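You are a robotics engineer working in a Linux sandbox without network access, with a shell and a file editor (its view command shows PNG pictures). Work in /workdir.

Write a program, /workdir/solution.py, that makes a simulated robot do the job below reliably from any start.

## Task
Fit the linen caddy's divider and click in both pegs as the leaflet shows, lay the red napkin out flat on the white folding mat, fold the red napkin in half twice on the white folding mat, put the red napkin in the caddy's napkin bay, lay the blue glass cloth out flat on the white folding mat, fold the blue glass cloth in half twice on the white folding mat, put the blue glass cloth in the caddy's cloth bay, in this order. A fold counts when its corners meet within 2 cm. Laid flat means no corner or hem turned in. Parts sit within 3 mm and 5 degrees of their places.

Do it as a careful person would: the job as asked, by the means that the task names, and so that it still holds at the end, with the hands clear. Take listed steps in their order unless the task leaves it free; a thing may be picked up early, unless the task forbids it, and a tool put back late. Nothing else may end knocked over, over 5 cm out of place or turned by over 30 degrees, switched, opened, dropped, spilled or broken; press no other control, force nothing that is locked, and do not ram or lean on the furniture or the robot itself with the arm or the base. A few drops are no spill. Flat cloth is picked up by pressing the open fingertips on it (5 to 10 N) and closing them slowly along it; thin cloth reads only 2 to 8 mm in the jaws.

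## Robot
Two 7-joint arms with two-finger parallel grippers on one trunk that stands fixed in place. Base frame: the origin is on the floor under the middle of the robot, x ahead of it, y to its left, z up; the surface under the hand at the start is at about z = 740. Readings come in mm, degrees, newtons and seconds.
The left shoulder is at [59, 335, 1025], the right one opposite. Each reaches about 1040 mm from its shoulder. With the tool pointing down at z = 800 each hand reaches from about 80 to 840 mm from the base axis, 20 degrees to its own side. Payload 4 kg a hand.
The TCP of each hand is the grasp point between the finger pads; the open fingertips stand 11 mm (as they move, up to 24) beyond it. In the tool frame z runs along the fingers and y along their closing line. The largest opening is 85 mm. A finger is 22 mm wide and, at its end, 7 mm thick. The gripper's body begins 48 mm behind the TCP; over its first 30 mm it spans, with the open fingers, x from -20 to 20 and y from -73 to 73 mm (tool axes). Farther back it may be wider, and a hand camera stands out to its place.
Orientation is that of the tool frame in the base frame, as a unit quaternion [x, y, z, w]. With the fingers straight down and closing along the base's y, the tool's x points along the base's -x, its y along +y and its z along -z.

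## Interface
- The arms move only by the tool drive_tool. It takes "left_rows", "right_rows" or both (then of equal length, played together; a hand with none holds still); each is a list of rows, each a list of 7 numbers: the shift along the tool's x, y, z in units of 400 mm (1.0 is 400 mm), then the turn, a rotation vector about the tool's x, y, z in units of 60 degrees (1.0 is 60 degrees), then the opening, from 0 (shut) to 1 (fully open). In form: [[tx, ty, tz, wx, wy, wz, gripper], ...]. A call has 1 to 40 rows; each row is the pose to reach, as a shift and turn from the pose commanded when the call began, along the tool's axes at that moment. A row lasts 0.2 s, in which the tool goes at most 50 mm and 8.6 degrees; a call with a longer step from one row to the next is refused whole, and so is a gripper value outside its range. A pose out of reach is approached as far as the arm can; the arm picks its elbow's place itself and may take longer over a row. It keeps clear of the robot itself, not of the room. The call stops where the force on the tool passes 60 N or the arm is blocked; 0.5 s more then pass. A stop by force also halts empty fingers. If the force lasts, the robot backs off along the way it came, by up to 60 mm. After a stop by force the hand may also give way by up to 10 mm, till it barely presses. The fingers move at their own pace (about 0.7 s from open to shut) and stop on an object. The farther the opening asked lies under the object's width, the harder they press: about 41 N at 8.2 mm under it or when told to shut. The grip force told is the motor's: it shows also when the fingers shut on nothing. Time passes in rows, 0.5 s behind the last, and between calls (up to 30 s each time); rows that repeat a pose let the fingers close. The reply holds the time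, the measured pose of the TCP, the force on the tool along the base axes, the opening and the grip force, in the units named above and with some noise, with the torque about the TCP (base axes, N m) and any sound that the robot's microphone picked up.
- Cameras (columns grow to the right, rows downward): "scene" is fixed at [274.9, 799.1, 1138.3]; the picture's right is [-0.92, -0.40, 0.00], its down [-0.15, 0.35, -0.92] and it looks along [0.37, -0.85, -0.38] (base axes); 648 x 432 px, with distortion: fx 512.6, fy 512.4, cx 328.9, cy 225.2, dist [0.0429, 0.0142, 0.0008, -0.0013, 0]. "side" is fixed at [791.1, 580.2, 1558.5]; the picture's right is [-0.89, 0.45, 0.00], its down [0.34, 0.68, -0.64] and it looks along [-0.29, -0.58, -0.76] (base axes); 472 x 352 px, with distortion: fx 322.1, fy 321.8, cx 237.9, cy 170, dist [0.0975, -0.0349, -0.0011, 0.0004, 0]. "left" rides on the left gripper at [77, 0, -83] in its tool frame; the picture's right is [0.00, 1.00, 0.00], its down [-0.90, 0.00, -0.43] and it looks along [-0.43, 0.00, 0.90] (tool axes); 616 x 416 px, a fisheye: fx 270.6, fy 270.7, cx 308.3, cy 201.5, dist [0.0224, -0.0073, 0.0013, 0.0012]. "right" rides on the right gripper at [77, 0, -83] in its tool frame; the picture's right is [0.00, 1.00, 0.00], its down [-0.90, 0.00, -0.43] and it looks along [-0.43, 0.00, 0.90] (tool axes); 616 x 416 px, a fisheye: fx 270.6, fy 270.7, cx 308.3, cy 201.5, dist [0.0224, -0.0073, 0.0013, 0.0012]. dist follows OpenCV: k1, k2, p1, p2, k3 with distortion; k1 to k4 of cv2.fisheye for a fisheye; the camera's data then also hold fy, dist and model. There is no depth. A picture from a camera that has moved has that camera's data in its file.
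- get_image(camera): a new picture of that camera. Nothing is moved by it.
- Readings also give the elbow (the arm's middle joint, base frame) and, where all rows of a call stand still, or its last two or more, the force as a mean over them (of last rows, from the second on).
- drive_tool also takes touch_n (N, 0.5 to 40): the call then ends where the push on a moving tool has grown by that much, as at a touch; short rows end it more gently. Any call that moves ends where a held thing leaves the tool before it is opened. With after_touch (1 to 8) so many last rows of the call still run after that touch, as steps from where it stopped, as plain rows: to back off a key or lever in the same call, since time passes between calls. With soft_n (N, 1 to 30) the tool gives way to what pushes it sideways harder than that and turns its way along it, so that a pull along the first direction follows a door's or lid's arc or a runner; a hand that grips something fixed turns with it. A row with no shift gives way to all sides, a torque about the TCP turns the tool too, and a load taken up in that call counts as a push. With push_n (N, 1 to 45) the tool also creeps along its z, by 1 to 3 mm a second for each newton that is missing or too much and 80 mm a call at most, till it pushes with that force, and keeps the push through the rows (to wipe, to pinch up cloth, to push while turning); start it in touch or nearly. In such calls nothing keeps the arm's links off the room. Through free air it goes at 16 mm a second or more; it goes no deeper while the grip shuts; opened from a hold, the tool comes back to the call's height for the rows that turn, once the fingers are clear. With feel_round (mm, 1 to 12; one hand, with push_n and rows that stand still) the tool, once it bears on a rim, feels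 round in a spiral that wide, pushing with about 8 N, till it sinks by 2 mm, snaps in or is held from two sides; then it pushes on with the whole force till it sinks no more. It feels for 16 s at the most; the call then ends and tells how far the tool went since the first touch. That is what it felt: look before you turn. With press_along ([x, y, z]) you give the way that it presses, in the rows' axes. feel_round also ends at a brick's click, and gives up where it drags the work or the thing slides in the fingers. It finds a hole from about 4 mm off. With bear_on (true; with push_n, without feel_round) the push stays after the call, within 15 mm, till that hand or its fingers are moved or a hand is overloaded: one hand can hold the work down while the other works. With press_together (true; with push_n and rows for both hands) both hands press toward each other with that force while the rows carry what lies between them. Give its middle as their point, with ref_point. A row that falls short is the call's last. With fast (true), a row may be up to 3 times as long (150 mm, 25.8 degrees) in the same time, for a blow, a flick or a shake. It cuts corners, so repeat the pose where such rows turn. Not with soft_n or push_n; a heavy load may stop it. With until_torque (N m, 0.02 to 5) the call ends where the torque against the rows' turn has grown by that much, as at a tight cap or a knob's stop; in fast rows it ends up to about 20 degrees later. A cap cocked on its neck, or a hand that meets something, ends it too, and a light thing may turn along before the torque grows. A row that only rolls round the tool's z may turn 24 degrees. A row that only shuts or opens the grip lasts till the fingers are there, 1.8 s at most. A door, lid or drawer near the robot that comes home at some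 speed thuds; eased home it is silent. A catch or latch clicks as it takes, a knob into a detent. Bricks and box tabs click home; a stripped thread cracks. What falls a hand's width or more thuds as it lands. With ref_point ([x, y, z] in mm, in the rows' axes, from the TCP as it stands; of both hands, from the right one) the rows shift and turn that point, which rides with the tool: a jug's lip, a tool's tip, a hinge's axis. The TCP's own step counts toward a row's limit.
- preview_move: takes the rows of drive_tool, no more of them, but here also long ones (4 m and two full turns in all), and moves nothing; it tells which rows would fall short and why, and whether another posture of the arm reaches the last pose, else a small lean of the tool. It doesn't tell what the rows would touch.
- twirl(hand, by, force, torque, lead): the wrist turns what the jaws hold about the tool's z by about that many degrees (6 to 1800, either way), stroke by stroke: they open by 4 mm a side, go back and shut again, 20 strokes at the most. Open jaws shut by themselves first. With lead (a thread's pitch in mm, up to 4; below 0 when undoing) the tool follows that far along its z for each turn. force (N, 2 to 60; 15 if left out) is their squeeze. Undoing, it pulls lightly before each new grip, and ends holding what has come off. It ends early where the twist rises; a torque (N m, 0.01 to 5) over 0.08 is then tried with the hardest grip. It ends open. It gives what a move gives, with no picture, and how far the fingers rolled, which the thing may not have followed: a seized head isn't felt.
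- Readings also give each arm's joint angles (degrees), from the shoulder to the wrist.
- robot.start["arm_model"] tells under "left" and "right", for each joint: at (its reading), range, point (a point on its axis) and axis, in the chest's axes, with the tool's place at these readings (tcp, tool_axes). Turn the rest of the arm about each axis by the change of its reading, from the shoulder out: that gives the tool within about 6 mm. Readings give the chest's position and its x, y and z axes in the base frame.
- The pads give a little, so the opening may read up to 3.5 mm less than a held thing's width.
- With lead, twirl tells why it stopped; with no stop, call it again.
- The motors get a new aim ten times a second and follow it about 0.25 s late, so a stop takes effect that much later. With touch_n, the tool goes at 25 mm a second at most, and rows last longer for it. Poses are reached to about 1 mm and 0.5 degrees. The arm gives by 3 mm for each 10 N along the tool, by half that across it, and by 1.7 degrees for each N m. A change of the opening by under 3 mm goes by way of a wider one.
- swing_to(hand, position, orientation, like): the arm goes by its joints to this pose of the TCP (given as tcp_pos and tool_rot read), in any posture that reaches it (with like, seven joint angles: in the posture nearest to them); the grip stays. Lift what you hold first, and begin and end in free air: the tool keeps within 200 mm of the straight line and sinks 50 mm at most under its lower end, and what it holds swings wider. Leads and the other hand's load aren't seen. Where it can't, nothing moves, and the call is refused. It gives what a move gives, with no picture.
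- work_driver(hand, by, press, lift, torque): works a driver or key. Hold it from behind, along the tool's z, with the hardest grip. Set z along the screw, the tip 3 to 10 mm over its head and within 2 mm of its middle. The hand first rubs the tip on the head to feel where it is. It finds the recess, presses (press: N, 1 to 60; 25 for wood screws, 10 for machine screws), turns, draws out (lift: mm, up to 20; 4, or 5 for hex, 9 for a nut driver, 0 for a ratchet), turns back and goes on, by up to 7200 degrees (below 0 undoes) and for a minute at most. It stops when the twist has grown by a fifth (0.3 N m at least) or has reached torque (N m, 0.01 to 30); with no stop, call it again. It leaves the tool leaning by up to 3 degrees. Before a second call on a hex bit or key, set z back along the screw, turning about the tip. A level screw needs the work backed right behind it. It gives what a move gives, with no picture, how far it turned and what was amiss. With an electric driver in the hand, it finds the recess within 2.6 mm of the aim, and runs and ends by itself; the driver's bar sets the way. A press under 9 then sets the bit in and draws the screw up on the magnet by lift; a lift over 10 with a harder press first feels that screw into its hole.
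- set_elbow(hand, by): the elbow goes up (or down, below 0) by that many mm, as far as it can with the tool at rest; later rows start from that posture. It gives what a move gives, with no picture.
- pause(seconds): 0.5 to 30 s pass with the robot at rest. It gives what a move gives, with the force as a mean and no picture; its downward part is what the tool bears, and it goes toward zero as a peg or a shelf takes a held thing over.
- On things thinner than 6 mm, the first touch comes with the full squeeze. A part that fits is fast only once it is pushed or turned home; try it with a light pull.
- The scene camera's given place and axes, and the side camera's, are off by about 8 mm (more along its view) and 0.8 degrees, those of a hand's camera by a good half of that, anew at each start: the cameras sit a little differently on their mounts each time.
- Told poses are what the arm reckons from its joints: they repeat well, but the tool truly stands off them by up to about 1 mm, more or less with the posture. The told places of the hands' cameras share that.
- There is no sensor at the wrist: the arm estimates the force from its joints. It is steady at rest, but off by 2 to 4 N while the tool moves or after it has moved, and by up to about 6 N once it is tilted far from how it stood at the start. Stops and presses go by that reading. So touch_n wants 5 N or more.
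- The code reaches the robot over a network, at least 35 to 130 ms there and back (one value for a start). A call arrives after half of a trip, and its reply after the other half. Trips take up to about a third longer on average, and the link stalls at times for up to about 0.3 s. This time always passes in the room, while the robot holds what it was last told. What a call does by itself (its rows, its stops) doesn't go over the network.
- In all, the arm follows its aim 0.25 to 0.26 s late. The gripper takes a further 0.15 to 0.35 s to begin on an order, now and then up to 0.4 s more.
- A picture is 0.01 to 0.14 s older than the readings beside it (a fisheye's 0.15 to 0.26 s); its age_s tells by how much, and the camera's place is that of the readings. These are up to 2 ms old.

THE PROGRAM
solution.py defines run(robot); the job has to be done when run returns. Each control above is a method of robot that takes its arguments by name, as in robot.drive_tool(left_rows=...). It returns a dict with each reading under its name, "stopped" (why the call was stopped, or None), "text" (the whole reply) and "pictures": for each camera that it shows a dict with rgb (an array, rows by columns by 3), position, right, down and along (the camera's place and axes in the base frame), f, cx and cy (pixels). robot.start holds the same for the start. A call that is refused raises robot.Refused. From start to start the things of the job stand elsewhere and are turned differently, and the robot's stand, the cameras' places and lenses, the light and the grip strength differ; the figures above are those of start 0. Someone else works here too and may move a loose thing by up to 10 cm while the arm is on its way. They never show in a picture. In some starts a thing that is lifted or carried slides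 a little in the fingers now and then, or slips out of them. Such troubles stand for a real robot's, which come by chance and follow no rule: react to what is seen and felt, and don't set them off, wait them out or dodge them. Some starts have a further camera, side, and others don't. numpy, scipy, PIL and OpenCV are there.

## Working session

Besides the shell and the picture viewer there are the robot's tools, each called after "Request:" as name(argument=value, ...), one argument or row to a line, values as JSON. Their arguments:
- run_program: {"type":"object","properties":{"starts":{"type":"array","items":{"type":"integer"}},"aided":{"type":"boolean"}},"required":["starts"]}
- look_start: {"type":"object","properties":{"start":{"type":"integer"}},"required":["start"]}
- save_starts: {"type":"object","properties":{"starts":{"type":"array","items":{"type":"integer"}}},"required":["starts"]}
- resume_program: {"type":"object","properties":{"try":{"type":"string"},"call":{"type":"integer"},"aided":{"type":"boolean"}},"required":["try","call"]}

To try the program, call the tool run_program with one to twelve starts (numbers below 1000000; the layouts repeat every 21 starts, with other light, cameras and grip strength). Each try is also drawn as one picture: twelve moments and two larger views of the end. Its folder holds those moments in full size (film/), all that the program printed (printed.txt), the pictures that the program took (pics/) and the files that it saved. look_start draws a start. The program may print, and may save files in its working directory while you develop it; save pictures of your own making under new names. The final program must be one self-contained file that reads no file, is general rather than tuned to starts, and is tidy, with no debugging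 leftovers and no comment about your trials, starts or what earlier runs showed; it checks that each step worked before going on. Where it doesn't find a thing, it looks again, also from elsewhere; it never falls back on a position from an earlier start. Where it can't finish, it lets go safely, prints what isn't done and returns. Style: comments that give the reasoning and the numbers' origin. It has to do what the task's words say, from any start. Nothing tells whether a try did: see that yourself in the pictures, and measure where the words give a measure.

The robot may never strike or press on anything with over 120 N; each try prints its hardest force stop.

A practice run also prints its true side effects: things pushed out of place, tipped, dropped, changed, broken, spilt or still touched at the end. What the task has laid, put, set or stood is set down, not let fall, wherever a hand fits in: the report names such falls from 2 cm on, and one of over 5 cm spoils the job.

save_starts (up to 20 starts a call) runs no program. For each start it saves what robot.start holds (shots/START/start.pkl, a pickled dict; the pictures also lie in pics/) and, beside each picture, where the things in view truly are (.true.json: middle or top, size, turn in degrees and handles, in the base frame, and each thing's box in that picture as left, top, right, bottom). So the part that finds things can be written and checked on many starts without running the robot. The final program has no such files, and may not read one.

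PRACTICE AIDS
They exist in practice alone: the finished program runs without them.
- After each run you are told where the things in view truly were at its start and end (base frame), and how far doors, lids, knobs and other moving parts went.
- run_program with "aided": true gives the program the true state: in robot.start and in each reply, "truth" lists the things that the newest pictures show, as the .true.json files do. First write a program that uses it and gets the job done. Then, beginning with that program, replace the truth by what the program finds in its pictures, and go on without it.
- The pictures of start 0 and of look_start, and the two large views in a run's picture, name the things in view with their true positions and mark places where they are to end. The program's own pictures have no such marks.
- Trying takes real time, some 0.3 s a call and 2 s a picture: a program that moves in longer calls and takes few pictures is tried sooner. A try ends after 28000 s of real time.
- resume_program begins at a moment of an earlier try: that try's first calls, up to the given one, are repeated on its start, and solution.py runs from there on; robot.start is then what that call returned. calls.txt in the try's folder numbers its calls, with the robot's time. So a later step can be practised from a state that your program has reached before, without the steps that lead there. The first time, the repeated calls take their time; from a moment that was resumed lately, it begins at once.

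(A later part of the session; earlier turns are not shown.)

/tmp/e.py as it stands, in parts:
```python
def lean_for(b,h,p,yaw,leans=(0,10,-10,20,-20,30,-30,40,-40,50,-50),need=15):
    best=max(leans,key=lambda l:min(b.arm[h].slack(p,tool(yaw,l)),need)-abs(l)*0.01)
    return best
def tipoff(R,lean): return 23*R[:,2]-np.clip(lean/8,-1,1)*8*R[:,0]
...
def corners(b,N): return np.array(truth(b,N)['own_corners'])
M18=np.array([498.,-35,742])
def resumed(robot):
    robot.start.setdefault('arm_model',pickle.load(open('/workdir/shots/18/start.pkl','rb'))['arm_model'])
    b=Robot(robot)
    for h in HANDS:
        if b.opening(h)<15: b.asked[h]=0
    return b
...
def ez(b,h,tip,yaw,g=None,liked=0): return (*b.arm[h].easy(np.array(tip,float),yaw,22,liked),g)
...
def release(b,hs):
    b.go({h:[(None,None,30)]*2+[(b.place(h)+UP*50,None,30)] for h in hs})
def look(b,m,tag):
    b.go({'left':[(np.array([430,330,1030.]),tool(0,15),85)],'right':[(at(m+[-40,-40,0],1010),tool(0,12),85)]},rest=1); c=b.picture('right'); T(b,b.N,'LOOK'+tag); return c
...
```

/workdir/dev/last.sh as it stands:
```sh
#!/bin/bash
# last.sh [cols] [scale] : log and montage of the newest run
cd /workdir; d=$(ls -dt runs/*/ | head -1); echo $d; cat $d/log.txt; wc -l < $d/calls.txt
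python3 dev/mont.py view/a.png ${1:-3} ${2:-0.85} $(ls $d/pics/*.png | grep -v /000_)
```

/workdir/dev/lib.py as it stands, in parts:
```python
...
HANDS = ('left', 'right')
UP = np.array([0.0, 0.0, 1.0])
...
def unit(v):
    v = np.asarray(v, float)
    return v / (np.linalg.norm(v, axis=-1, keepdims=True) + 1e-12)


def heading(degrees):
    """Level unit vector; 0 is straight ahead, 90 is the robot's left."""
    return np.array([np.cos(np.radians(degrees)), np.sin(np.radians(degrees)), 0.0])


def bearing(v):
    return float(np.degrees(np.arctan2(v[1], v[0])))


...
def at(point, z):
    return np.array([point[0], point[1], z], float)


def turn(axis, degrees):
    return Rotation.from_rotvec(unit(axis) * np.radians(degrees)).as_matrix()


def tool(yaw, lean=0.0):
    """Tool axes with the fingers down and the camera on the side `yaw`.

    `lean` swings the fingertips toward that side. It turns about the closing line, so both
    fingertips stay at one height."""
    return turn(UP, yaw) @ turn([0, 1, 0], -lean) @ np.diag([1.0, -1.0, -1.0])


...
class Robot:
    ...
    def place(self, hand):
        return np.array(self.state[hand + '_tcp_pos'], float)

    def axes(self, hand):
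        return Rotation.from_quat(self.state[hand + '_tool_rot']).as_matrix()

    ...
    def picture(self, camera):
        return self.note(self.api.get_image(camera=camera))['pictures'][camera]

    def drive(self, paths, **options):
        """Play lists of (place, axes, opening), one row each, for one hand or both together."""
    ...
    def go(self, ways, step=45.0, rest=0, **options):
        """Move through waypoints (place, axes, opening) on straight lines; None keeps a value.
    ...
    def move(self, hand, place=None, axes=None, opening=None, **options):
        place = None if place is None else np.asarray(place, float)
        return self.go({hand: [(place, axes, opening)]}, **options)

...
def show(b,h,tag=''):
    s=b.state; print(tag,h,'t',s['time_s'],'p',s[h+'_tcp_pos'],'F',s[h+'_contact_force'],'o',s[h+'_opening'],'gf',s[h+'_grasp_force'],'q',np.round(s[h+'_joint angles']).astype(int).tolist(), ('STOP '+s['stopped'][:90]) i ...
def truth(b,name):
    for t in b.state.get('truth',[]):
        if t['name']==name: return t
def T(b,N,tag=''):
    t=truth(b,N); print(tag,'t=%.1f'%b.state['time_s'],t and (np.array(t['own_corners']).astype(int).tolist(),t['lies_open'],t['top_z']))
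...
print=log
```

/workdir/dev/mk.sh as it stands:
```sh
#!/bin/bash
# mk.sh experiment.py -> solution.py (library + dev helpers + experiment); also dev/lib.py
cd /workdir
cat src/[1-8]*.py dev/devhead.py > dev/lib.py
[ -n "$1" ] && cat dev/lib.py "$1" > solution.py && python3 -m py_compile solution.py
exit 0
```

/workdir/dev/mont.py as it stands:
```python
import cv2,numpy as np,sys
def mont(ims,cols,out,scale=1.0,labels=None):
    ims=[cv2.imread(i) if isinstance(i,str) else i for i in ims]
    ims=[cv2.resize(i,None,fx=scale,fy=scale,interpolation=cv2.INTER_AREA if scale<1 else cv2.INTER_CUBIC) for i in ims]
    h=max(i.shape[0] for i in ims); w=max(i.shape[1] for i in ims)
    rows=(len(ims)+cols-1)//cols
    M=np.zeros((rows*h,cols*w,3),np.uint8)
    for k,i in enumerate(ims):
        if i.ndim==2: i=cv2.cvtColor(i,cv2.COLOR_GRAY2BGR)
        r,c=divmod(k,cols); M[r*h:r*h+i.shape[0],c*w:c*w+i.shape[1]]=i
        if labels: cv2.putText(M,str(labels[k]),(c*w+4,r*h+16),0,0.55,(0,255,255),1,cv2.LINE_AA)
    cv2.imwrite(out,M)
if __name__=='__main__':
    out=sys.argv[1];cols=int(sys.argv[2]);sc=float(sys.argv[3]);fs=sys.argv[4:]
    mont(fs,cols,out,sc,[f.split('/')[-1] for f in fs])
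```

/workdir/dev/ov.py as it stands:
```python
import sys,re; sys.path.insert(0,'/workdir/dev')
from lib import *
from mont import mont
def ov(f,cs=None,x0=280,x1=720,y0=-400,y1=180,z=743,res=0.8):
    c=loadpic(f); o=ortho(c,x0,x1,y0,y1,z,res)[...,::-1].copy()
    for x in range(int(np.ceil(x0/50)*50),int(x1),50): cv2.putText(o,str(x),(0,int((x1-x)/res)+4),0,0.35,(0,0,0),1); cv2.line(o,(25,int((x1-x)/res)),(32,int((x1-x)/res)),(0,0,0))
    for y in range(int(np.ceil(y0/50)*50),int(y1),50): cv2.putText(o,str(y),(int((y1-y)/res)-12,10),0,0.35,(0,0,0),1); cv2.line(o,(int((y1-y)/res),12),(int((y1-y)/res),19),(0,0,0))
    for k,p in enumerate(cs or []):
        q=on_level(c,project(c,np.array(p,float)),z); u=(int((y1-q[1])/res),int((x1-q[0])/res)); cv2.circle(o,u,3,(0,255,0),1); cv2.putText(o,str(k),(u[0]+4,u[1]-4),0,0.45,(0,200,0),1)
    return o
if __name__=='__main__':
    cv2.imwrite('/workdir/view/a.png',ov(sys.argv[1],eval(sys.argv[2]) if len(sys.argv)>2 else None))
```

```bash
cd /workdir; cat dev/e10.py; cat runs/014_start2/log.txt; ls runs/014_start2 runs/014_start2/pics; cat solution.py | tail -40; cat shots/2/pics/000_scene.true.json | head -150
```

```text
def run(robot):
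    t0=time.time()
    b=resumed(robot); b.N=N='blue glass cloth'; m=M18
    cs=corners(b,N); b.move('right',[400,-280,950])
    y=pair_pick(b,cs[3],172,cs[2],62); T(b,N)
    c=m+[150,0,0]
    b.go({h:[(b.place(h)+UP*150+[0,0,0],None,None)] for h in HANDS})
    g=stretch(b,c,1050,y,215,300); b.picture('scene')
    lay2(b,c,g,y,-1,m[0]+175,m[0]-135,275); b.picture('left'); release(b,HANDS); look(b,m+[-20,40,0],'a'); print(time.time()-t0)
left -98.0 -90 z 767.0->767.5 dt 3.3 F 6.1 o 1.8 gf 43
right -28.0 90 z 767.6->769.0 dt 3.5 F 7.4 o 2.8 gf 28
 t=96.7 ([[343, 119, 753], [493, 6, 745], [346, -213, 749], [528, -51, 749]], 0.55, 771.0)
lifted t=102.0 ([[640, 108, 762], [690, -129, 770], [649, -122, 1054], [649, 71, 1054]], 0.14, 1064.0)
gap 263 f 3.3 259.0
stretched t=105.0 ([[658, 106, 764], [676, -145, 773], [649, -144, 1058], [648, 93, 1054]], 0.08, 1067.0)
laid t=108.5 ([[648, 106, 753], [637, -159, 753], [366, -144, 764], [365, 94, 760]], 0.9, 774.0)
LOOKa t=114.5 ([[647, 106, 752], [637, -159, 753], [334, -166, 753], [345, 96, 750]], 0.98, 755.0)
71.92894721031189
runs/014_start2:
calls.txt
film
film.png
log.txt
pics
printed.txt
solution.py

runs/014_start2/pics:
041_right.json
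041_right.png
059_scene.json
059_scene.png
061_left.json
061_left.png
065_right.json
065_right.png
def stretch(b,c,z,yaws,g0,gmax):
    def at_gap(g): return {h:[ez(b,h,at(c+[0,s*g/2,0],z),yaws[h])] for h,s in (('left',1),('right',-1))}
    b.go(at_gap(g0),rest=2); T(b,b.N,'lifted')
    g=g0; f0=b.force('right')[1]-b.force('left')[1]
    while g<gmax:
        g+=12; b.go(at_gap(g),rest=0); f=(b.force('right')[1]-b.force('left')[1]-f0)/2
        if f>3: break
    t=tips(b); print('gap',g,'f %.1f'%f,np.linalg.norm(t['left']-t['right']).round()); T(b,b.N,'stretched')
    return g-max(0,f)*1.2
def lay2(b,c,g,yaws,way,x0,x1,hang):
    def leg(x,z): return {h:ez(b,h,np.array([x,c[1]+s*g/2,z]),yaws[h]) for h,s in (('left',1),('right',-1))}
    b.go(both(leg(x0,742+hang+15),leg(x0+way*70,742+hang-35),leg(x1-way*45,800),leg(x1,756)),step=35); T(b,b.N,'laid')
def release(b,hs):
    b.go({h:[(None,None,30)]*2+[(b.place(h)+UP*50,None,30)] for h in hs})
def look(b,m,tag):
    b.go({'left':[(np.array([430,330,1030.]),tool(0,15),85)],'right':[(at(m+[-40,-40,0],1010),tool(0,12),85)]},rest=1); c=b.picture('right'); T(b,b.N,'LOOK'+tag); return c
def pinch2(b,h,p,yaw,w,n,pre=3,push=7,z=742,end=0,lean=None,jig=0.3):
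    l=lean_for(b,h,at(p,z+24),yaw) if lean is None else lean; R=tool(yaw,l); q=at(p,z)-tipoff(R,l)
    b.go({h:[(q+UP*40,R,w),(q+UP*9,R,w)]})
    b.move(h,q-UP*10,R,step=4,touch_n=6); z0=b.place(h)[2]; t0=b.state['time_s']
    p0,R0=b.place(h),b.axes(h)
    b.drive({h:[(p0+[jig*(i%2),0,0],R0,g) for i,g in enumerate([w]*pre+list(np.linspace(w,end,n+1))[1:]+[end])]},push_n=push)
    return 'z %.1f->%.1f dt %.1f F %.1f o %.1f gf %.0f'%(z0,b.place(h)[2],b.state['time_s']-t0,b.force(h)[2],b.opening(h),b.state[h+'_grasp_force'])
def pair_pick(b,pl,ul,pr,ur,w=34,n=10,ins=15):
    y={}; P={'left':pl+heading(ul)*ins,'right':pr+heading(ur)*ins}; fin={}
    for h,u,o in (('left',ul,'right'),('right',ur,'left')):
        y[h]=pick_yaw(b,h,P[h],u); to=bearing(P[o]-P[h]); s=-90 if h=='left' else 90
        fin[h]=s if abs(wrap(y[h]-to))<90 else -s
        z=742 if abs(P[h][1]-M18[1])<175 and abs(P[h][0]-M18[0])<172 else 740
        print(h,y[h],fin[h],pinch2(b,h,P[h],y[h],w,n,0,z=z))
    return fin
def run(robot):
    t0=time.time()
    b=resumed(robot); b.N=N='blue glass cloth'; m=M18
    cs=corners(b,N); b.move('right',[400,-280,950])
    y=pair_pick(b,cs[3],172,cs[2],62); T(b,N)
    c=m+[150,0,0]
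    b.go({h:[(b.place(h)+UP*150+[0,0,0],None,None)] for h in HANDS})
    g=stretch(b,c,1050,y,215,300); b.picture('scene')
    lay2(b,c,g,y,-1,m[0]+175,m[0]-135,275); b.picture('left'); release(b,HANDS); look(b,m+[-20,40,0],'a'); print(time.time()-t0)
{"time_s": 0.0, "things": [{"name": "caddy divider", "centre": [738.0, -37.0, 779.0], "size": [188.0, 4.0, 50.0], "yaw": -89.0, "tilt": 0, "foot_top_z": [754.0, 804.0], "box": [244, 190, 293, 234]}, {"name": "red marker peg", "centre": [790.0, 111.0, 754.0], "size": [22.0, 22.0, 28.0], "yaw": -141.0, "tilt": 0, "foot_top_z": [740.0, 768.0], "box": [199, 231, 211, 247]}, {"name": "blue marker peg", "centre": [710.0, 88.0, 754.0], "size": [22.0, 22.0, 28.0], "yaw": 102.0, "tilt": 0, "foot_top_z": [740.0, 768.0], "box": [241, 234, 253, 248]}, {"name": "red napkin", "centre": [448.0, -328.0, 759.0], "corners": [[380.0, -400.0, 758.0], [487.0, -405.0, 741.0], [522.0, -301.0, 759.0], [391.0, -233.0, 744.0]], "top_z": 813.0, "own_corners": [[470.0, -340.0, 741.0], [372.0, -248.0, 741.0], [367.0, -292.0, 741.0], [442.0, -377.0, 741.0]], "lies_open": 0.25, "box": [413, 171, 486, 221]}, {"name": "white folding mat", "top": [497.0, -35.0, 742.0], "size": [350.0, 344.0], "yaw": 90.0}, {"name": "caddy's napkin bay", "top": [439.0, 253.0, 744.0], "size": [184.0, 184.0], "yaw": 90.0}, {"name": "blue glass cloth", "centre": [591.0, -462.0, 762.0], "corners": [[499.0, -493.0, 751.0], [572.0, -537.0, 745.0], [658.0, -462.0, 741.0], [593.0, -368.0, 750.0]], "top_z": 821.0, "own_corners": [[521.0, -461.0, 743.0], [560.0, -524.0, 741.0], [642.0, -514.0, 741.0], [577.0, -440.0, 741.0]], "lies_open": 0.23, "box": [378, 151, 447, 189]}, {"name": "caddy's cloth bay", "top": [635.0, 253.0, 744.0], "size": [184.0, 184.0], "yaw": 90.0}, {"name": "descaler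 carton", "centre": [439.0, 540.0, 749.0], "size": [85.0, 50.0, 18.0], "yaw": -4.0, "tilt": 0, "foot_top_z": [740.0, 758.0], "box": [169, 412, 263, 453]}, {"name": "brown mailer right inner wall", "centre": [462.0, 652.0, 741.0], "handles": [[462.0, 626.0, 741.0]], "moves": "turns", "axis": [-1.0, 0.0, 0.0], "pivot": [462.0, 686.0, 741.0], "now": 0.0, "shut_open": [90.0, 0.0]}, {"name": "brown mailer right wall top", "centre": [462.0, 689.0, 741.0], "moves": "turns", "axis": [-1.0, 0.0, 0.0], "pivot": [462.0, 693.0, 741.0], "now": 0.0, "shut_open": [90.0, 0.0]}, {"name": "test strip case", "centre": [564.0, 545.0, 748.0], "size": [76.0, 44.0, 16.0], "yaw": 5.0, "tilt": 0, "foot_top_z": [740.0, 756.0], "box": [82, 390, 164, 440]}, {"name": "brown mailer right outer wall", "centre": [462.0, 727.0, 741.0], "moves": "turns", "axis": [-1.0, 0.0, 0.0], "pivot": [462.0, 762.0, 741.0], "now": -0.0, "shut_open": [90.0, 0.0]}, {"name": "brown mailer right front ear", "centre": [375.0, 741.0, 741.0], "handles": [[379.0, 723.0, 741.0]], "moves": "turns", "axis": [-1.0, 0.0, 0.0], "pivot": [373.0, 765.0, 741.0], "now": -0.0, "shut_open": [90.0, 0.0]}, {"name": "brown mailer right back ear", "centre": [549.0, 741.0, 741.0], "handles": [[545.0, 723.0, 741.0]], "moves": "turns", "axis": [-1.0, 0.0, 0.0], "pivot": [551.0, 765.0, 741.0], "now": 0.0, "shut_open": [90.0, 0.0]}, {"name": "brown mailer right lid wing", "centre": [637.0, 747.0, 741.0], "handles": [[647.0, 721.0, 741.0]], "moves": "turns", "axis": [-1.0, 0.0, 0.0], "pivot": [636.0, 773.0, 741.0], "now": 0.0, "shut_open": [90.0, 0.0]}]}
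```

View /workdir/start0/pics/000_side.png

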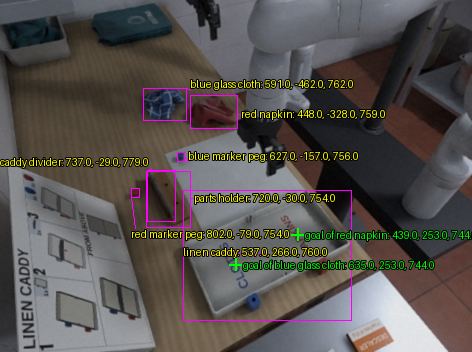

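View /workdir/start0/pics/000_left.png

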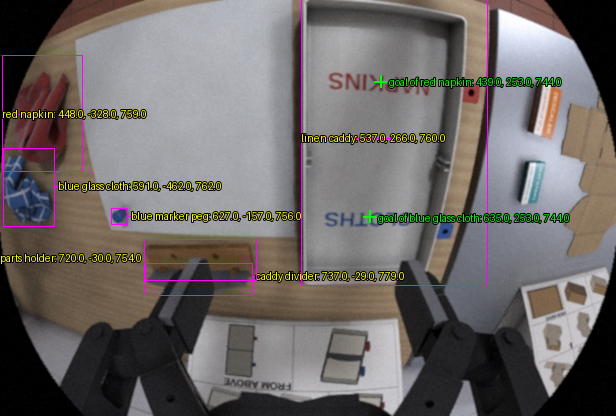

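```bash
cd /workdir; cat > dev/prim3.py <<'E'
def press_close(b,P,w,n=10,push=7,z=742,shift=None):
    """P: hand->(point,yaw). both hands at once"""
    Q={}
    for h,(p,yaw) in P.items():
        l=lean_for(b,h,at(p,z+24),yaw); R=tool(yaw,l); Q[h]=(at(p,z)-tipoff(R,l),R); print(h,'lean',l)
    b.go({h:[(q+UP*50,R,w),(q+UP*14,R,w),(q+UP*4,R,w)] for h,(q,R) in Q.items()},rest=1)
    t0=b.state['time_s']
    sh=shift or {h:np.zeros(3) for h in P}
    gs=[w]*3+list(np.linspace(w,0,n+1))[1:]+[0]
    b.drive({h:[(b.place(h)+[0.3*(i%2),0,0]+sh[h]*(w-g)/2,b.axes(h),g) for i,g in enumerate(gs)] for h in P},push_n=push)
    for h in P: show(b,h,'pinch dt %.1f'%(b.state['time_s']-t0))
def arc(b,A,B,yaws,H,z0=742,zend=752,n=8):
    legs=[]
    for s in np.linspace(0,1,n+1)[1:]:
        z=z0+H*np.sin(np.pi*s)**0.8+(zend-z0)*s if s<1 else zend
        legs.append({h:ez(b,h,at(A[h]+(B[h]-A[h])*s,z),yaws[h][0]+(yaws[h][1]-yaws[h][0])*s) for h in A})
    return {h:[l[h] for l in legs] for h in A}
E
cat > dev/e11.py <<'E'
def run(robot):
    t0=time.time()
    b=resumed(robot); b.N=N='blue glass cloth'; m=M18
    cs=corners(b,N); T(b,N)
    ex=unit(at(cs[0]+cs[1]-cs[2]-cs[3],0)); ey=np.cross(UP,ex); a=bearing(ex)
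    P={'left':(cs[0]-14*ex-14*ey,a+90),'right':(cs[1]-14*ex+14*ey,a-90)}
    b.move('right',[450,-250,950])
    press_close(b,P,34); T(b,N); b.picture('left')
    A={h:P[h][0] for h in P}; B={'left':cs[3]+(14+14)*ex-14*ey,'right':cs[2]+(14+14)*ex+14*ey}
    b.go(arc(b,A,B,{h:(P[h][1],)*2 for h in P},110),step=25,rest=1); T(b,N,'over'); show(b,'left'); show(b,'right'); b.picture('left'); b.picture('scene')
    release(b,HANDS); T(b,N,'released'); look(b,m+[-60,40,0],'a'); b.picture('scene'); print(time.time()-t0)
E
cat > dev/x.sh <<'E'
#!/bin/bash
cd /workdir; cat dev/prim.py dev/prim2.py dev/prim3.py "$1" > /tmp/e.py; dev/mk.sh /tmp/e.py
E
chmod +x dev/x.sh; dev/x.sh dev/e11.py
```

```text
(no output)
```

Request:
resume_program(
  try="014_start2",
  call=48,
  aided=true,
)

```text
start 2: the program ran to its end; ended at 137 s after 11 calls; force stops 0; side effects: none; picture: runs/015_start2/film.png
truly, at the start (base frame, mm): caddy divider middle [738.0, -37.0, 779.0], turned -89.0 degrees; red marker peg middle [790.0, 111.0, 754.0], turned -141.0 degrees; blue marker peg middle [710.0, 88.0, 754.0], turned 102.0 degrees; red napkin middle [448.0, -328.0, 759.0], its own corners [[470.0, -340.0, 741.0], [372.0, -248.0, 741.0], [367.0, -292.0, 741.0], [442.0, -377.0, 741.0]], 25% lying open; white folding mat top [497.0, -35.0, 742.0], turned 90.0 degrees; caddy's napkin bay top [439.0, 253.0, 744.0], turned 90.0 degrees; blue glass cloth middle [591.0, -462.0, 762.0], its own corners [[521.0, -461.0, 743.0], [560.0, -524.0, 741.0], [642.0, -514.0, 741.0], [577.0, -440.0, 741.0]], 23% lying open; caddy's cloth bay top [635.0, 253.0, 744.0], turned 90.0 degrees; descaler carton middle [439.0, 540.0, 749.0], turned -4.0 degrees; brown mailer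 right inner wall middle [462.0, 652.0, 741.0], turned to 0.0 degrees (shut 90.0, open 0.0); brown mailer right wall top middle [462.0, 689.0, 741.0], turned to 0.0 degrees (shut 90.0, open 0.0); test strip case middle [564.0, 545.0, 748.0], turned 5.0 degrees; brown mailer right outer wall middle [462.0, 727.0, 741.0], turned to -0.0 degrees (shut 90.0, open 0.0); brown mailer right front ear middle [375.0, 741.0, 741.0], turned to -0.0 degrees (shut 90.0, open 0.0); brown mailer right back ear middle [549.0, 741.0, 741.0], turned to 0.0 degrees (shut 90.0, open 0.0); brown mailer right lid wing middle [637.0, 747.0, 741.0], turned to 0.0 degrees (shut 90.0, open 0.0)
truly, at the end (base frame, mm): caddy divider middle [738.0, -37.0, 779.0], turned -89.0 degrees; red marker peg middle [790.0, 111.0, 754.0], turned -141.0 degrees; blue marker peg middle [710.0, 88.0, 754.0], turned 102.0 degrees; red napkin middle [448.0, -328.0, 759.0], its own corners [[470.0, -340.0, 741.0], [372.0, -248.0, 741.0], [367.0, -292.0, 741.0], [442.0, -377.0, 741.0]], 25% lying open; white folding mat top [497.0, -35.0, 742.0], turned 90.0 degrees; caddy's napkin bay top [440.0, 253.0, 744.0], turned 90.0 degrees; blue glass cloth middle [411.0, -37.0, 745.0], its own corners [[325.0, 95.0, 760.0], [363.0, -162.0, 765.0], [338.0, -169.0, 749.0], [356.0, 99.0, 749.0]], 50% lying open; caddy's cloth bay top [636.0, 253.0, 744.0], turned 90.0 degrees; linen caddy middle [538.0, 266.0, 760.0], turned 0.0 degrees; descaler carton middle [439.0, 540.0, 749.0], turned -4.0 degrees; test strip case middle [564.0, 545.0, 748.0], turned 5.0 degrees; parts holder middle [721.0, -37.0, 754.0], turned -89.0 degrees; brown mailer right inner wall middle [462.0, 652.0, 741.0], turned to 0.0 degrees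 (shut 90.0, open 0.0)
truly, parts that move: brown mailer right inner wall turns from 90 (shut) to 0 (open) degrees: 0 at the start, 0 to 0 on the way, 0 at the end; brown mailer right wall top turns from 90 (shut) to 0 (open) degrees: 0 at the start, 0 to 0 on the way, 0 at the end; brown mailer right outer wall turns from 90 (shut) to 0 (open) degrees: -0 at the start, -0 to -0 on the way, -0 at the end; brown mailer right front ear turns from 90 (shut) to 0 (open) degrees: -0 at the start, -0 to -0 on the way, -0 at the end; brown mailer right back ear turns from 90 (shut) to 0 (open) degrees: 0 at the start, 0 to 0 on the way, 0 at the end; brown mailer right lid wing turns from 90 (shut) to 0 (open) degrees: 0 at the start, 0 to 0 on the way, 0 at the end
```

```bash
cd /workdir; dev/last.sh
```

```text
runs/015_start2/
 t=114.5 ([[647, 106, 752], [637, -159, 753], [334, -166, 753], [345, 96, 750]], 0.98, 755.0)
left lean 0
right lean 0
pinch dt 7.3 left t 127.0 p [633.9, 91.8, 767.9] F [-4.2, -0.2, 7.9] o 2.1 gf 45.1 q [28, 58, 13, 65, -14, 58, -106] 
pinch dt 7.3 right t 127.0 p [622.3, -144.2, 767.5] F [-3.9, -0.4, 6.6] o 2.4 gf 44.8 q [30, 56, 24, 73, -24, 56, -90] 
 t=127.0 ([[633, 105, 743], [623, -159, 752], [341, -167, 752], [356, 99, 749]], 0.96, 758.0)
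over t=131.5 ([[374, 96, 745], [363, -166, 754], [342, -167, 751], [356, 98, 749]], 0.5, 767.0)
 left t 131.5 p [374.1, 82.2, 769.9] F [-0.5, 0.8, 2.0] o 2.1 gf 44.4 q [47, 38, 12, 116, -16, 28, -116] 
 right t 131.5 p [362.0, -152.1, 769.4] F [0.6, -1.2, 0.1] o 2.4 gf 45.2 q [45, 35, 19, 125, -28, 23, -92] 
released t=133.5 ([[325, 95, 761], [363, -162, 765], [338, -169, 749], [356, 99, 749]], 0.5, 765.0)
LOOKa t=136.8 ([[325, 95, 760], [363, -162, 765], [338, -169, 749], [356, 99, 749]], 0.5, 765.0)
46.385876417160034
59
```

View /workdir/view/a.png

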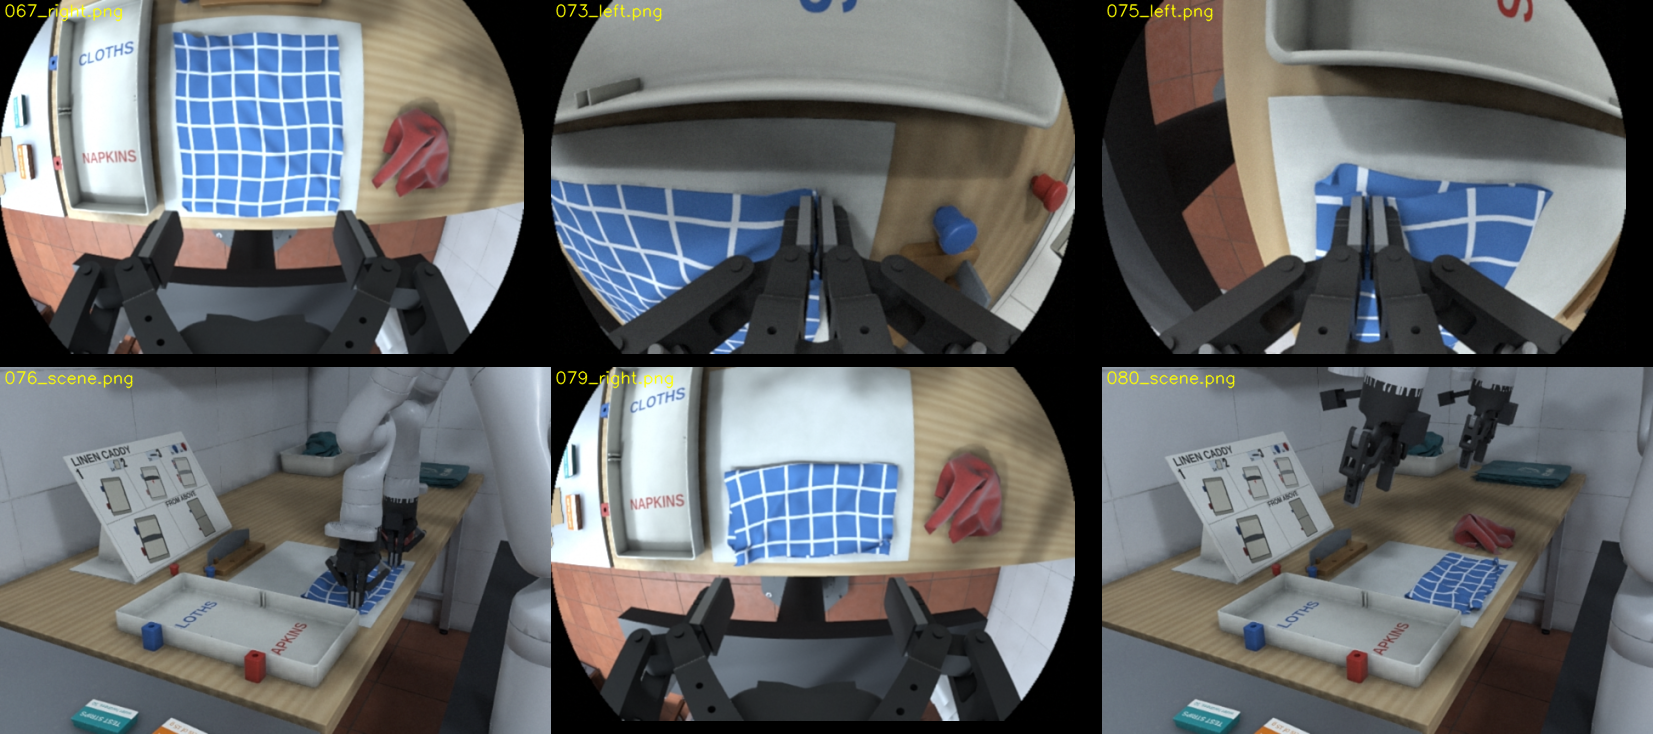

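```bash
cd /workdir; python3 - <<'E'
import sys; sys.path.insert(0,'dev')
from ov import *
a=ov('runs/015_start2/pics/079_right.png',[[325, 95, 760], [363, -162, 765], [338, -169, 749], [356, 99, 749]],x0=290,x1=540,y0=-210,y1=140,res=0.4)
b=cv2.resize(cv2.imread('runs/015_start2/pics/080_scene.png')[190:310,340:510],None,fx=5,fy=5,interpolation=cv2.INTER_CUBIC)
H=max(a.shape[0],b.shape[0]); o=np.zeros((H,a.shape[1]+b.shape[1],3),np.uint8); o[:a.shape[0],:a.shape[1]]=a; o[:b.shape[0],a.shape[1]:]=b
cv2.imwrite('view/a.png',o)
E
```

```text
(no output)
```

View /workdir/view/a.png

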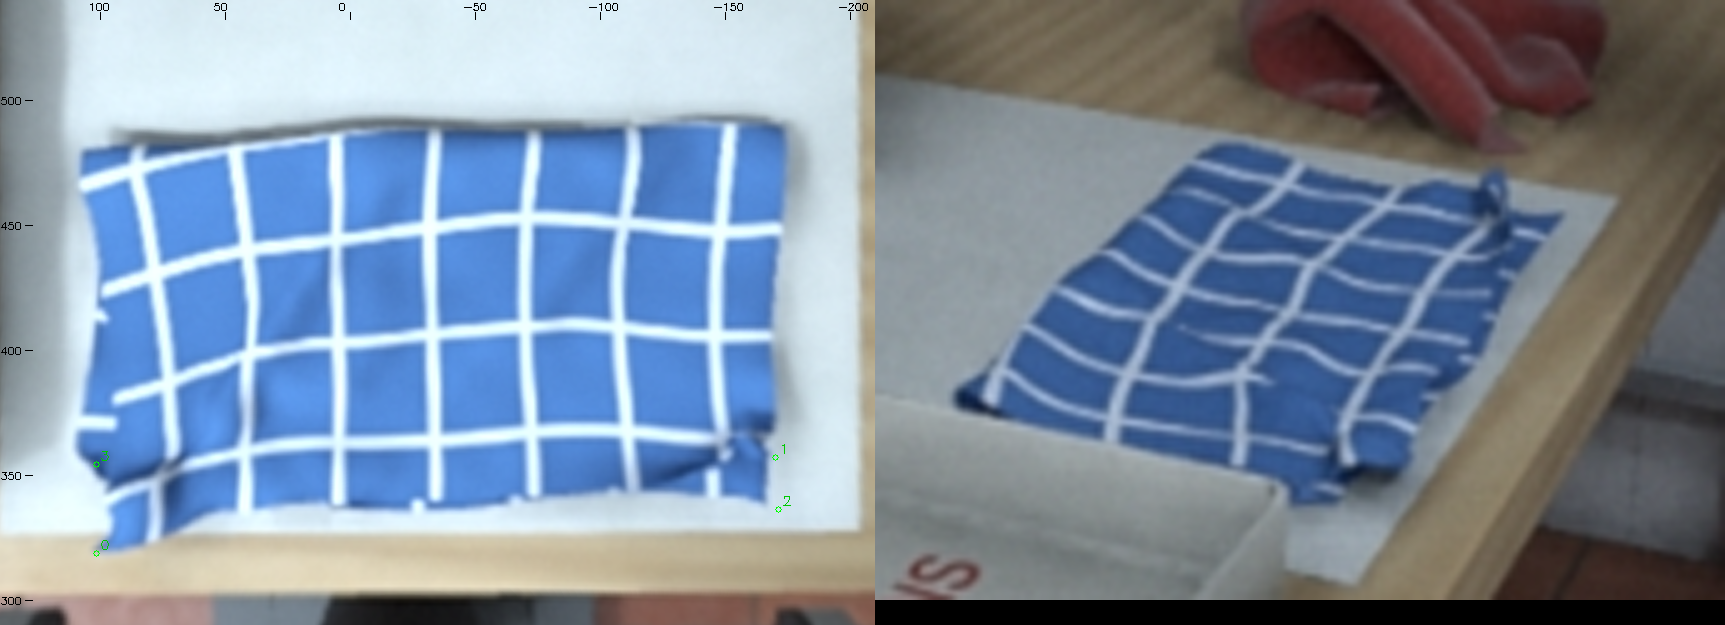

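```bash
cd /workdir; cat > dev/e12.py <<'E'
def run(robot):
    t0=time.time()
    b=resumed(robot); b.N=N='blue glass cloth'; m=M18
    cs=corners(b,N); T(b,N)
    ex=unit(at(cs[0]+cs[1]-cs[2]-cs[3],0)); ey=np.cross(UP,ex); a=bearing(ex); S=55
    P={'left':(cs[0]-14*ex-S*ey,a+90),'right':(cs[1]-14*ex+S*ey,a-90)}
    b.move('right',[450,-250,950])
    press_close(b,P,34,shift={h:-ex*0.7 for h in P}); T(b,N); b.picture('left'); cs=corners(b,N)
    A={h:b.place(h) for h in P}; B={'left':cs[3]+34*ex-S*ey,'right':cs[2]+34*ex+S*ey}
    b.go(arc(b,A,B,{h:(P[h][1],)*2 for h in P},110),step=25,rest=1); T(b,N,'over'); show(b,'left'); show(b,'right'); b.picture('left')
    release(b,HANDS); T(b,N,'released'); look(b,m+[-60,40,0],'a'); b.picture('scene')
    cs=corners(b,N); t=truth(b,N); print(t)
    p=(cs[1]+cs[2])/2+72*ex+14*ey
    press_close(b,{'right':(p,a)},34,shift={'right':ey*0.7}); T(b,N); b.picture('right'); cs=corners(b,N)
    A={'right':b.place('right')}; B={'right':(cs[0]+cs[3])/2+72*ex-34*ey}
    b.go(arc(b,A,B,{'right':(a,a)},100,zend=758),step=25,rest=1); T(b,N,'over'); b.picture('right')
    release(b,['right']); T(b,N,'released'); look(b,m+[-60,90,0],'a'); b.picture('scene')
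    print(time.time()-t0)
E
dev/x.sh dev/e12.py
```

```text
(no output)
```

Request:
resume_program(
  try="014_start2",
  call=48,
  aided=true,
)

```text
start 2: the program ran to its end; ended at 150 s after 19 calls; force stops 0; side effects: none; picture: runs/016_start2/film.png
truly, at the start (base frame, mm): caddy divider middle [738.0, -37.0, 779.0], turned -89.0 degrees; red marker peg middle [790.0, 111.0, 754.0], turned -141.0 degrees; blue marker peg middle [710.0, 88.0, 754.0], turned 102.0 degrees; red napkin middle [448.0, -328.0, 759.0], its own corners [[470.0, -340.0, 741.0], [372.0, -248.0, 741.0], [367.0, -292.0, 741.0], [442.0, -377.0, 741.0]], 25% lying open; white folding mat top [497.0, -35.0, 742.0], turned 90.0 degrees; caddy's napkin bay top [439.0, 253.0, 744.0], turned 90.0 degrees; blue glass cloth middle [591.0, -462.0, 762.0], its own corners [[521.0, -461.0, 743.0], [560.0, -524.0, 741.0], [642.0, -514.0, 741.0], [577.0, -440.0, 741.0]], 23% lying open; caddy's cloth bay top [635.0, 253.0, 744.0], turned 90.0 degrees; descaler carton middle [439.0, 540.0, 749.0], turned -4.0 degrees; brown mailer right inner wall middle [462.0, 652.0, 741.0], turned to 0.0 degrees (shut 90.0, open 0.0); brown mailer right wall top middle [462.0, 689.0, 741.0], turned to 0.0 degrees (shut 90.0, open 0.0); test strip case middle [564.0, 545.0, 748.0], turned 5.0 degrees; brown mailer right outer wall middle [462.0, 727.0, 741.0], turned to -0.0 degrees (shut 90.0, open 0.0); brown mailer right front ear middle [375.0, 741.0, 741.0], turned to -0.0 degrees (shut 90.0, open 0.0); brown mailer right back ear middle [549.0, 741.0, 741.0], turned to 0.0 degrees (shut 90.0, open 0.0); brown mailer right lid wing middle [637.0, 747.0, 741.0], turned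 to 0.0 degrees (shut 90.0, open 0.0)
truly, at the end (base frame, mm): caddy divider middle [738.0, -37.0, 779.0], turned -89.0 degrees; red marker peg middle [790.0, 111.0, 754.0], turned -141.0 degrees; blue marker peg middle [710.0, 88.0, 754.0], turned 102.0 degrees; red napkin middle [448.0, -328.0, 759.0], its own corners [[470.0, -340.0, 741.0], [372.0, -248.0, 741.0], [367.0, -292.0, 741.0], [442.0, -377.0, 741.0]], 25% lying open; white folding mat top [497.0, -35.0, 742.0], turned 90.0 degrees; caddy's napkin bay top [440.0, 253.0, 744.0], turned 90.0 degrees; blue glass cloth middle [405.0, 11.0, 749.0], its own corners [[344.0, 91.0, 751.0], [351.0, 59.0, 755.0], [309.0, -91.0, 745.0], [346.0, 96.0, 749.0]], 35% lying open; caddy's cloth bay top [636.0, 253.0, 744.0], turned 90.0 degrees; linen caddy middle [538.0, 266.0, 760.0], turned 0.0 degrees; descaler carton middle [439.0, 540.0, 749.0], turned -4.0 degrees; test strip case middle [564.0, 545.0, 748.0], turned 5.0 degrees; parts holder middle [721.0, -37.0, 754.0], turned -89.0 degrees; brown mailer right inner wall middle [462.0, 652.0, 741.0], turned to 0.0 degrees (shut 90.0, open 0.0)
truly, parts that move: brown mailer right inner wall turns from 90 (shut) to 0 (open) degrees: 0 at the start, 0 to 0 on the way, 0 at the end; brown mailer right wall top turns from 90 (shut) to 0 (open) degrees: 0 at the start, 0 to 0 on the way, 0 at the end; brown mailer right outer wall turns from 90 (shut) to 0 (open) degrees: -0 at the start, -0 to -0 on the way, -0 at the end; brown mailer right front ear turns from 90 (shut) to 0 (open) degrees: -0 at the start, -0 to -0 on the way, -0 at the end; brown mailer right back ear turns from 90 (shut) to 0 (open) degrees: 0 at the start, 0 to 0 on the way, 0 at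 the end; brown mailer right lid wing turns from 90 (shut) to 0 (open) degrees: 0 at the start, 0 to 0 on the way, 0 at the end
```

```bash
cd /workdir; dev/last.sh
```

```text
runs/016_start2/
 t=114.5 ([[647, 106, 752], [637, -159, 753], [334, -166, 753], [345, 96, 750]], 0.98, 755.0)
left lean 0
right lean 0
pinch dt 5.0 left t 126.2 p [626.4, 50.9, 767.7] F [-0.5, -1.1, 6.3] o 1.8 gf 44.7 q [32, 60, 14, 62, -14, 59, -109] 
pinch dt 5.0 right t 126.2 p [611.2, -103.7, 767.5] F [-0.1, 1.0, 6.1] o 2.1 gf 44.4 q [34, 56, 24, 73, -24, 55, -94] 
 t=126.2 ([[646, 104, 761], [635, -146, 759], [335, -167, 752], [346, 96, 749]], 0.96, 761.0)
over t=130.7 ([[372, 81, 785], [400, -135, 759], [335, -167, 752], [346, 96, 749]], 0.5, 785.0)
 left t 130.7 p [380.2, 42.3, 769.5] F [-1.7, 0.3, 0.4] o 1.8 gf 44.7 q [51, 40, 13, 110, -16, 32, -119] 
 right t 130.7 p [365.7, -111.7, 769.6] F [-0.4, 0.3, -0.1] o 2.1 gf 44.5 q [50, 37, 20, 120, -27, 27, -98] 
released t=133.1 ([[347, 93, 749], [339, -160, 749], [335, -167, 752], [346, 96, 749]], 0.52, 766.0)
LOOKa t=136.3 ([[347, 93, 749], [339, -160, 749], [335, -167, 752], [346, 96, 749]], 0.52, 766.0)
{'name': 'blue glass cloth', 'centre': [412.0, -35.0, 746.0], 'corners': [[337.0, 93.0, 743.0], [335.0, -167.0, 752.0], [484.0, -174.0, 743.0], [487.0, 101.0, 754.0]], 'top_z': 766.0, 'own_corners': [[347.0, 93.0, 749.0], [339.0, -160.0, 749.0], [335.0, -167.0, 752.0], [346.0, 96.0, 749.0]], 'lies_open': 0.52}
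right lean 0
pinch dt 3.4 right t 142.2 p [409.5, -138.4, 768.0] F [-1.1, -5.3, 7.7] o 8.0 gf 26.4 q [32, 38, 5, 116, -7, 27, -20] 
 t=142.2 ([[347, 93, 749], [345, -159, 752], [335, -167, 752], [346, 96, 749]], 0.51, 765.0)
over t=146.6 ([[344, 92, 751], [351, 59, 753], [308, -92, 745], [346, 96, 749]], 0.34, 770.0)
released t=148.4 ([[344, 91, 751], [351, 59, 755], [309, -91, 745], [346, 96, 749]], 0.35, 769.0)
LOOKa t=150.1 ([[344, 91, 751], [351, 59, 755], [309, -91, 745], [346, 96, 749]], 0.35, 769.0)
69.26515507698059
67
```

View /workdir/view/a.png

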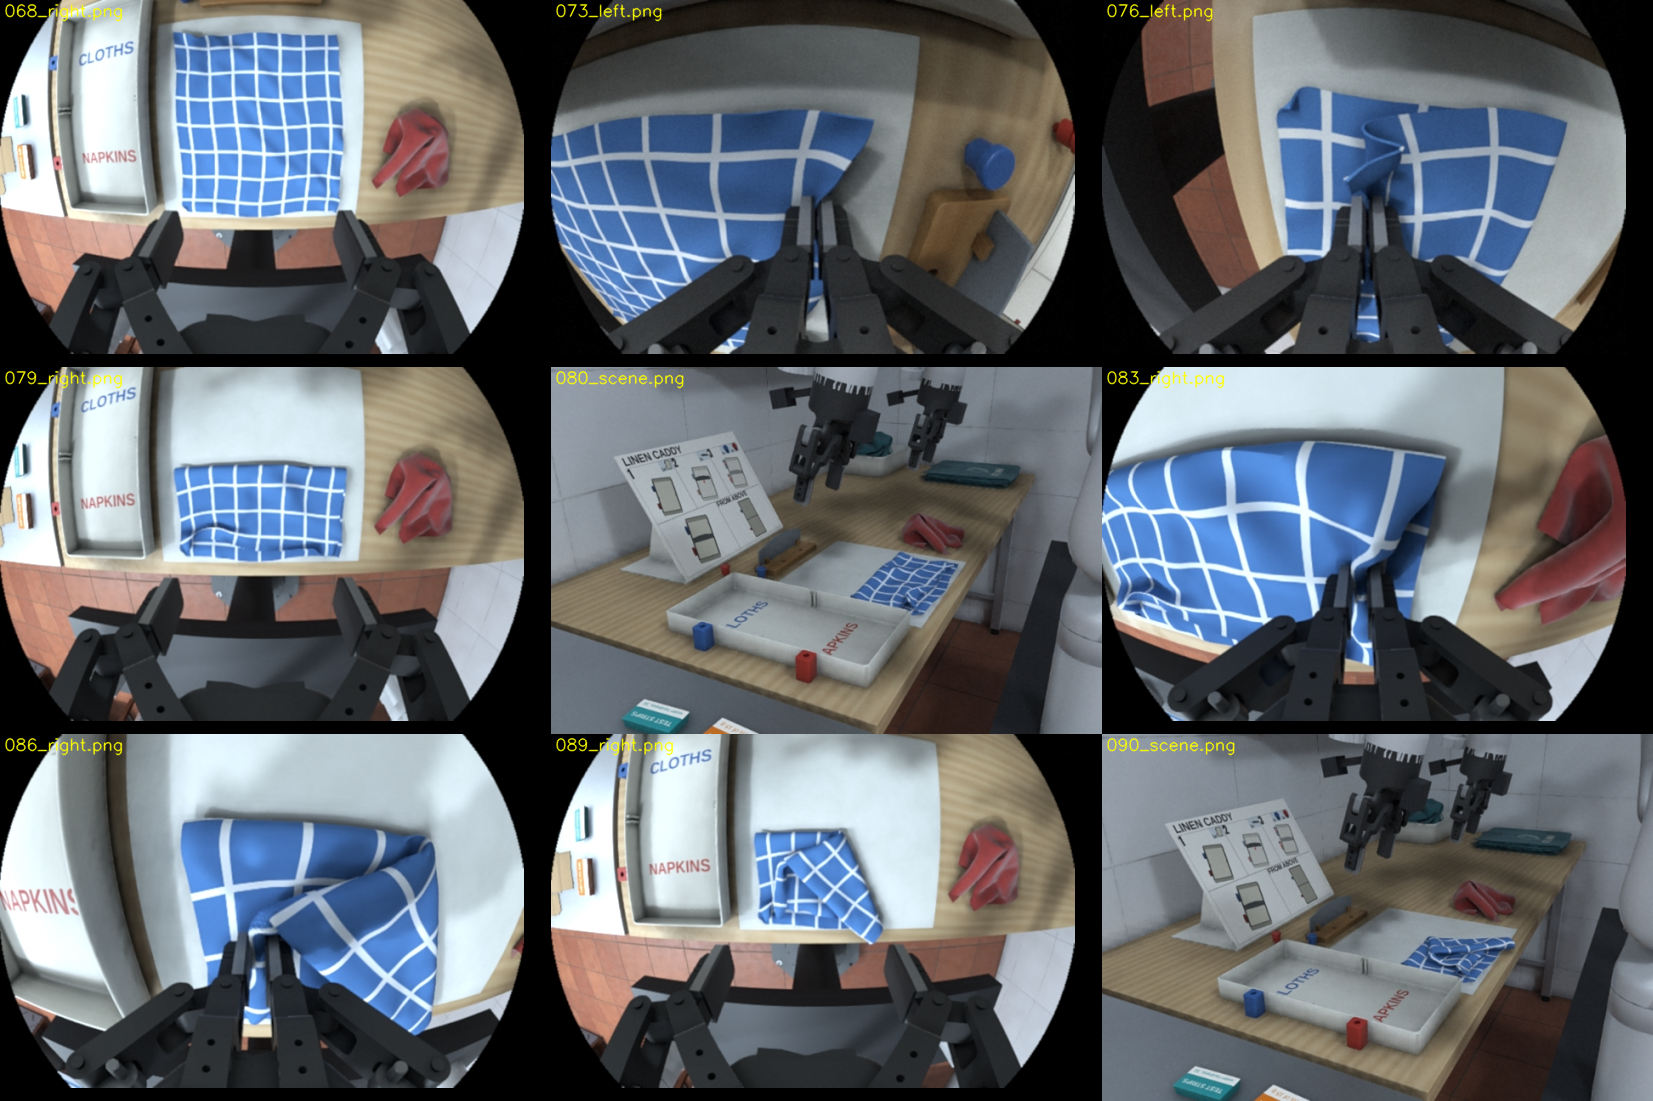

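```bash
cd /workdir; tail -22 runs/016_start2/calls.txt | cut -c1-150
cat >> dev/prim3.py <<'E'
def hem_pinch(b,P,w=44,out=8,tilt=6,n=11,push=7,z=742,keep=1.0):
    """P: hand->(edge point, inward unit, yaw). outer finger `out` outside the edge"""
    Q={}
    for h,(p,u,yaw) in P.items():
        c=at(p,z)+u*(w/2-out); l=lean_for(b,h,at(c,z+24),yaw); R=turn(np.cross(u,UP),tilt)@tool(yaw,l); Q[h]=(c-tipoff(R,l),R)
    b.go({h:[(q+UP*50,R,w),(q+UP*14,R,w),(q+UP*5,R,w)] for h,(q,R) in Q.items()},rest=1)
    t0=b.state['time_s']
    gs=[w]*3+list(np.linspace(w,0,n+1))[1:]+[0]
    b.drive({h:[(b.place(h)+[0.3*(i%2),0,0]+keep*P[h][1]*(w-g)/2,b.axes(h),g) for i,g in enumerate(gs)] for h in P},push_n=push)
    for h in P: show(b,h,'pinch dt %.1f'%(b.state['time_s']-t0))
E
cat > dev/e13.py <<'E'
def run(robot):
    t0=time.time()
    b=resumed(robot); b.N=N='blue glass cloth'; m=M18
    cs=corners(b,N); T(b,N); ex=heading(-2); ey=np.cross(UP,ex); a=-2
    p=cs[2]+65*ex
    hem_pinch(b,{'right':(p,ey,a)}); T(b,N); b.picture('right'); cs=corners(b,N)
    A={'right':b.place('right')}; B={'right':cs[3]+65*ex-38*ey}
    b.go(arc(b,A,B,{'right':(a,a)},100,zend=758),step=25,rest=1); T(b,N,'over'); b.picture('right')
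    release(b,['right']); T(b,N,'released'); look(b,m+[-60,90,0],'a'); b.picture('scene')
    print(time.time()-t0)
E
dev/x.sh dev/e13.py
```

```text
46 111.3 s drive_tool
47 114.5 s drive_tool
48 114.5 s get_image
49 116.8 s drive_tool
50 121.2 s drive_tool
51 126.2 s drive_tool
52 126.3 s get_image
53 130.7 s drive_tool
54 130.8 s get_image
55 133.1 s drive_tool
56 136.3 s drive_tool
57 136.4 s get_image
58 136.4 s get_image
59 138.8 s drive_tool
60 142.2 s drive_tool
61 142.2 s get_image
62 146.6 s drive_tool
63 146.6 s get_image
64 148.4 s drive_tool
65 150.1 s drive_tool
66 150.2 s get_image
67 150.2 s get_image
```

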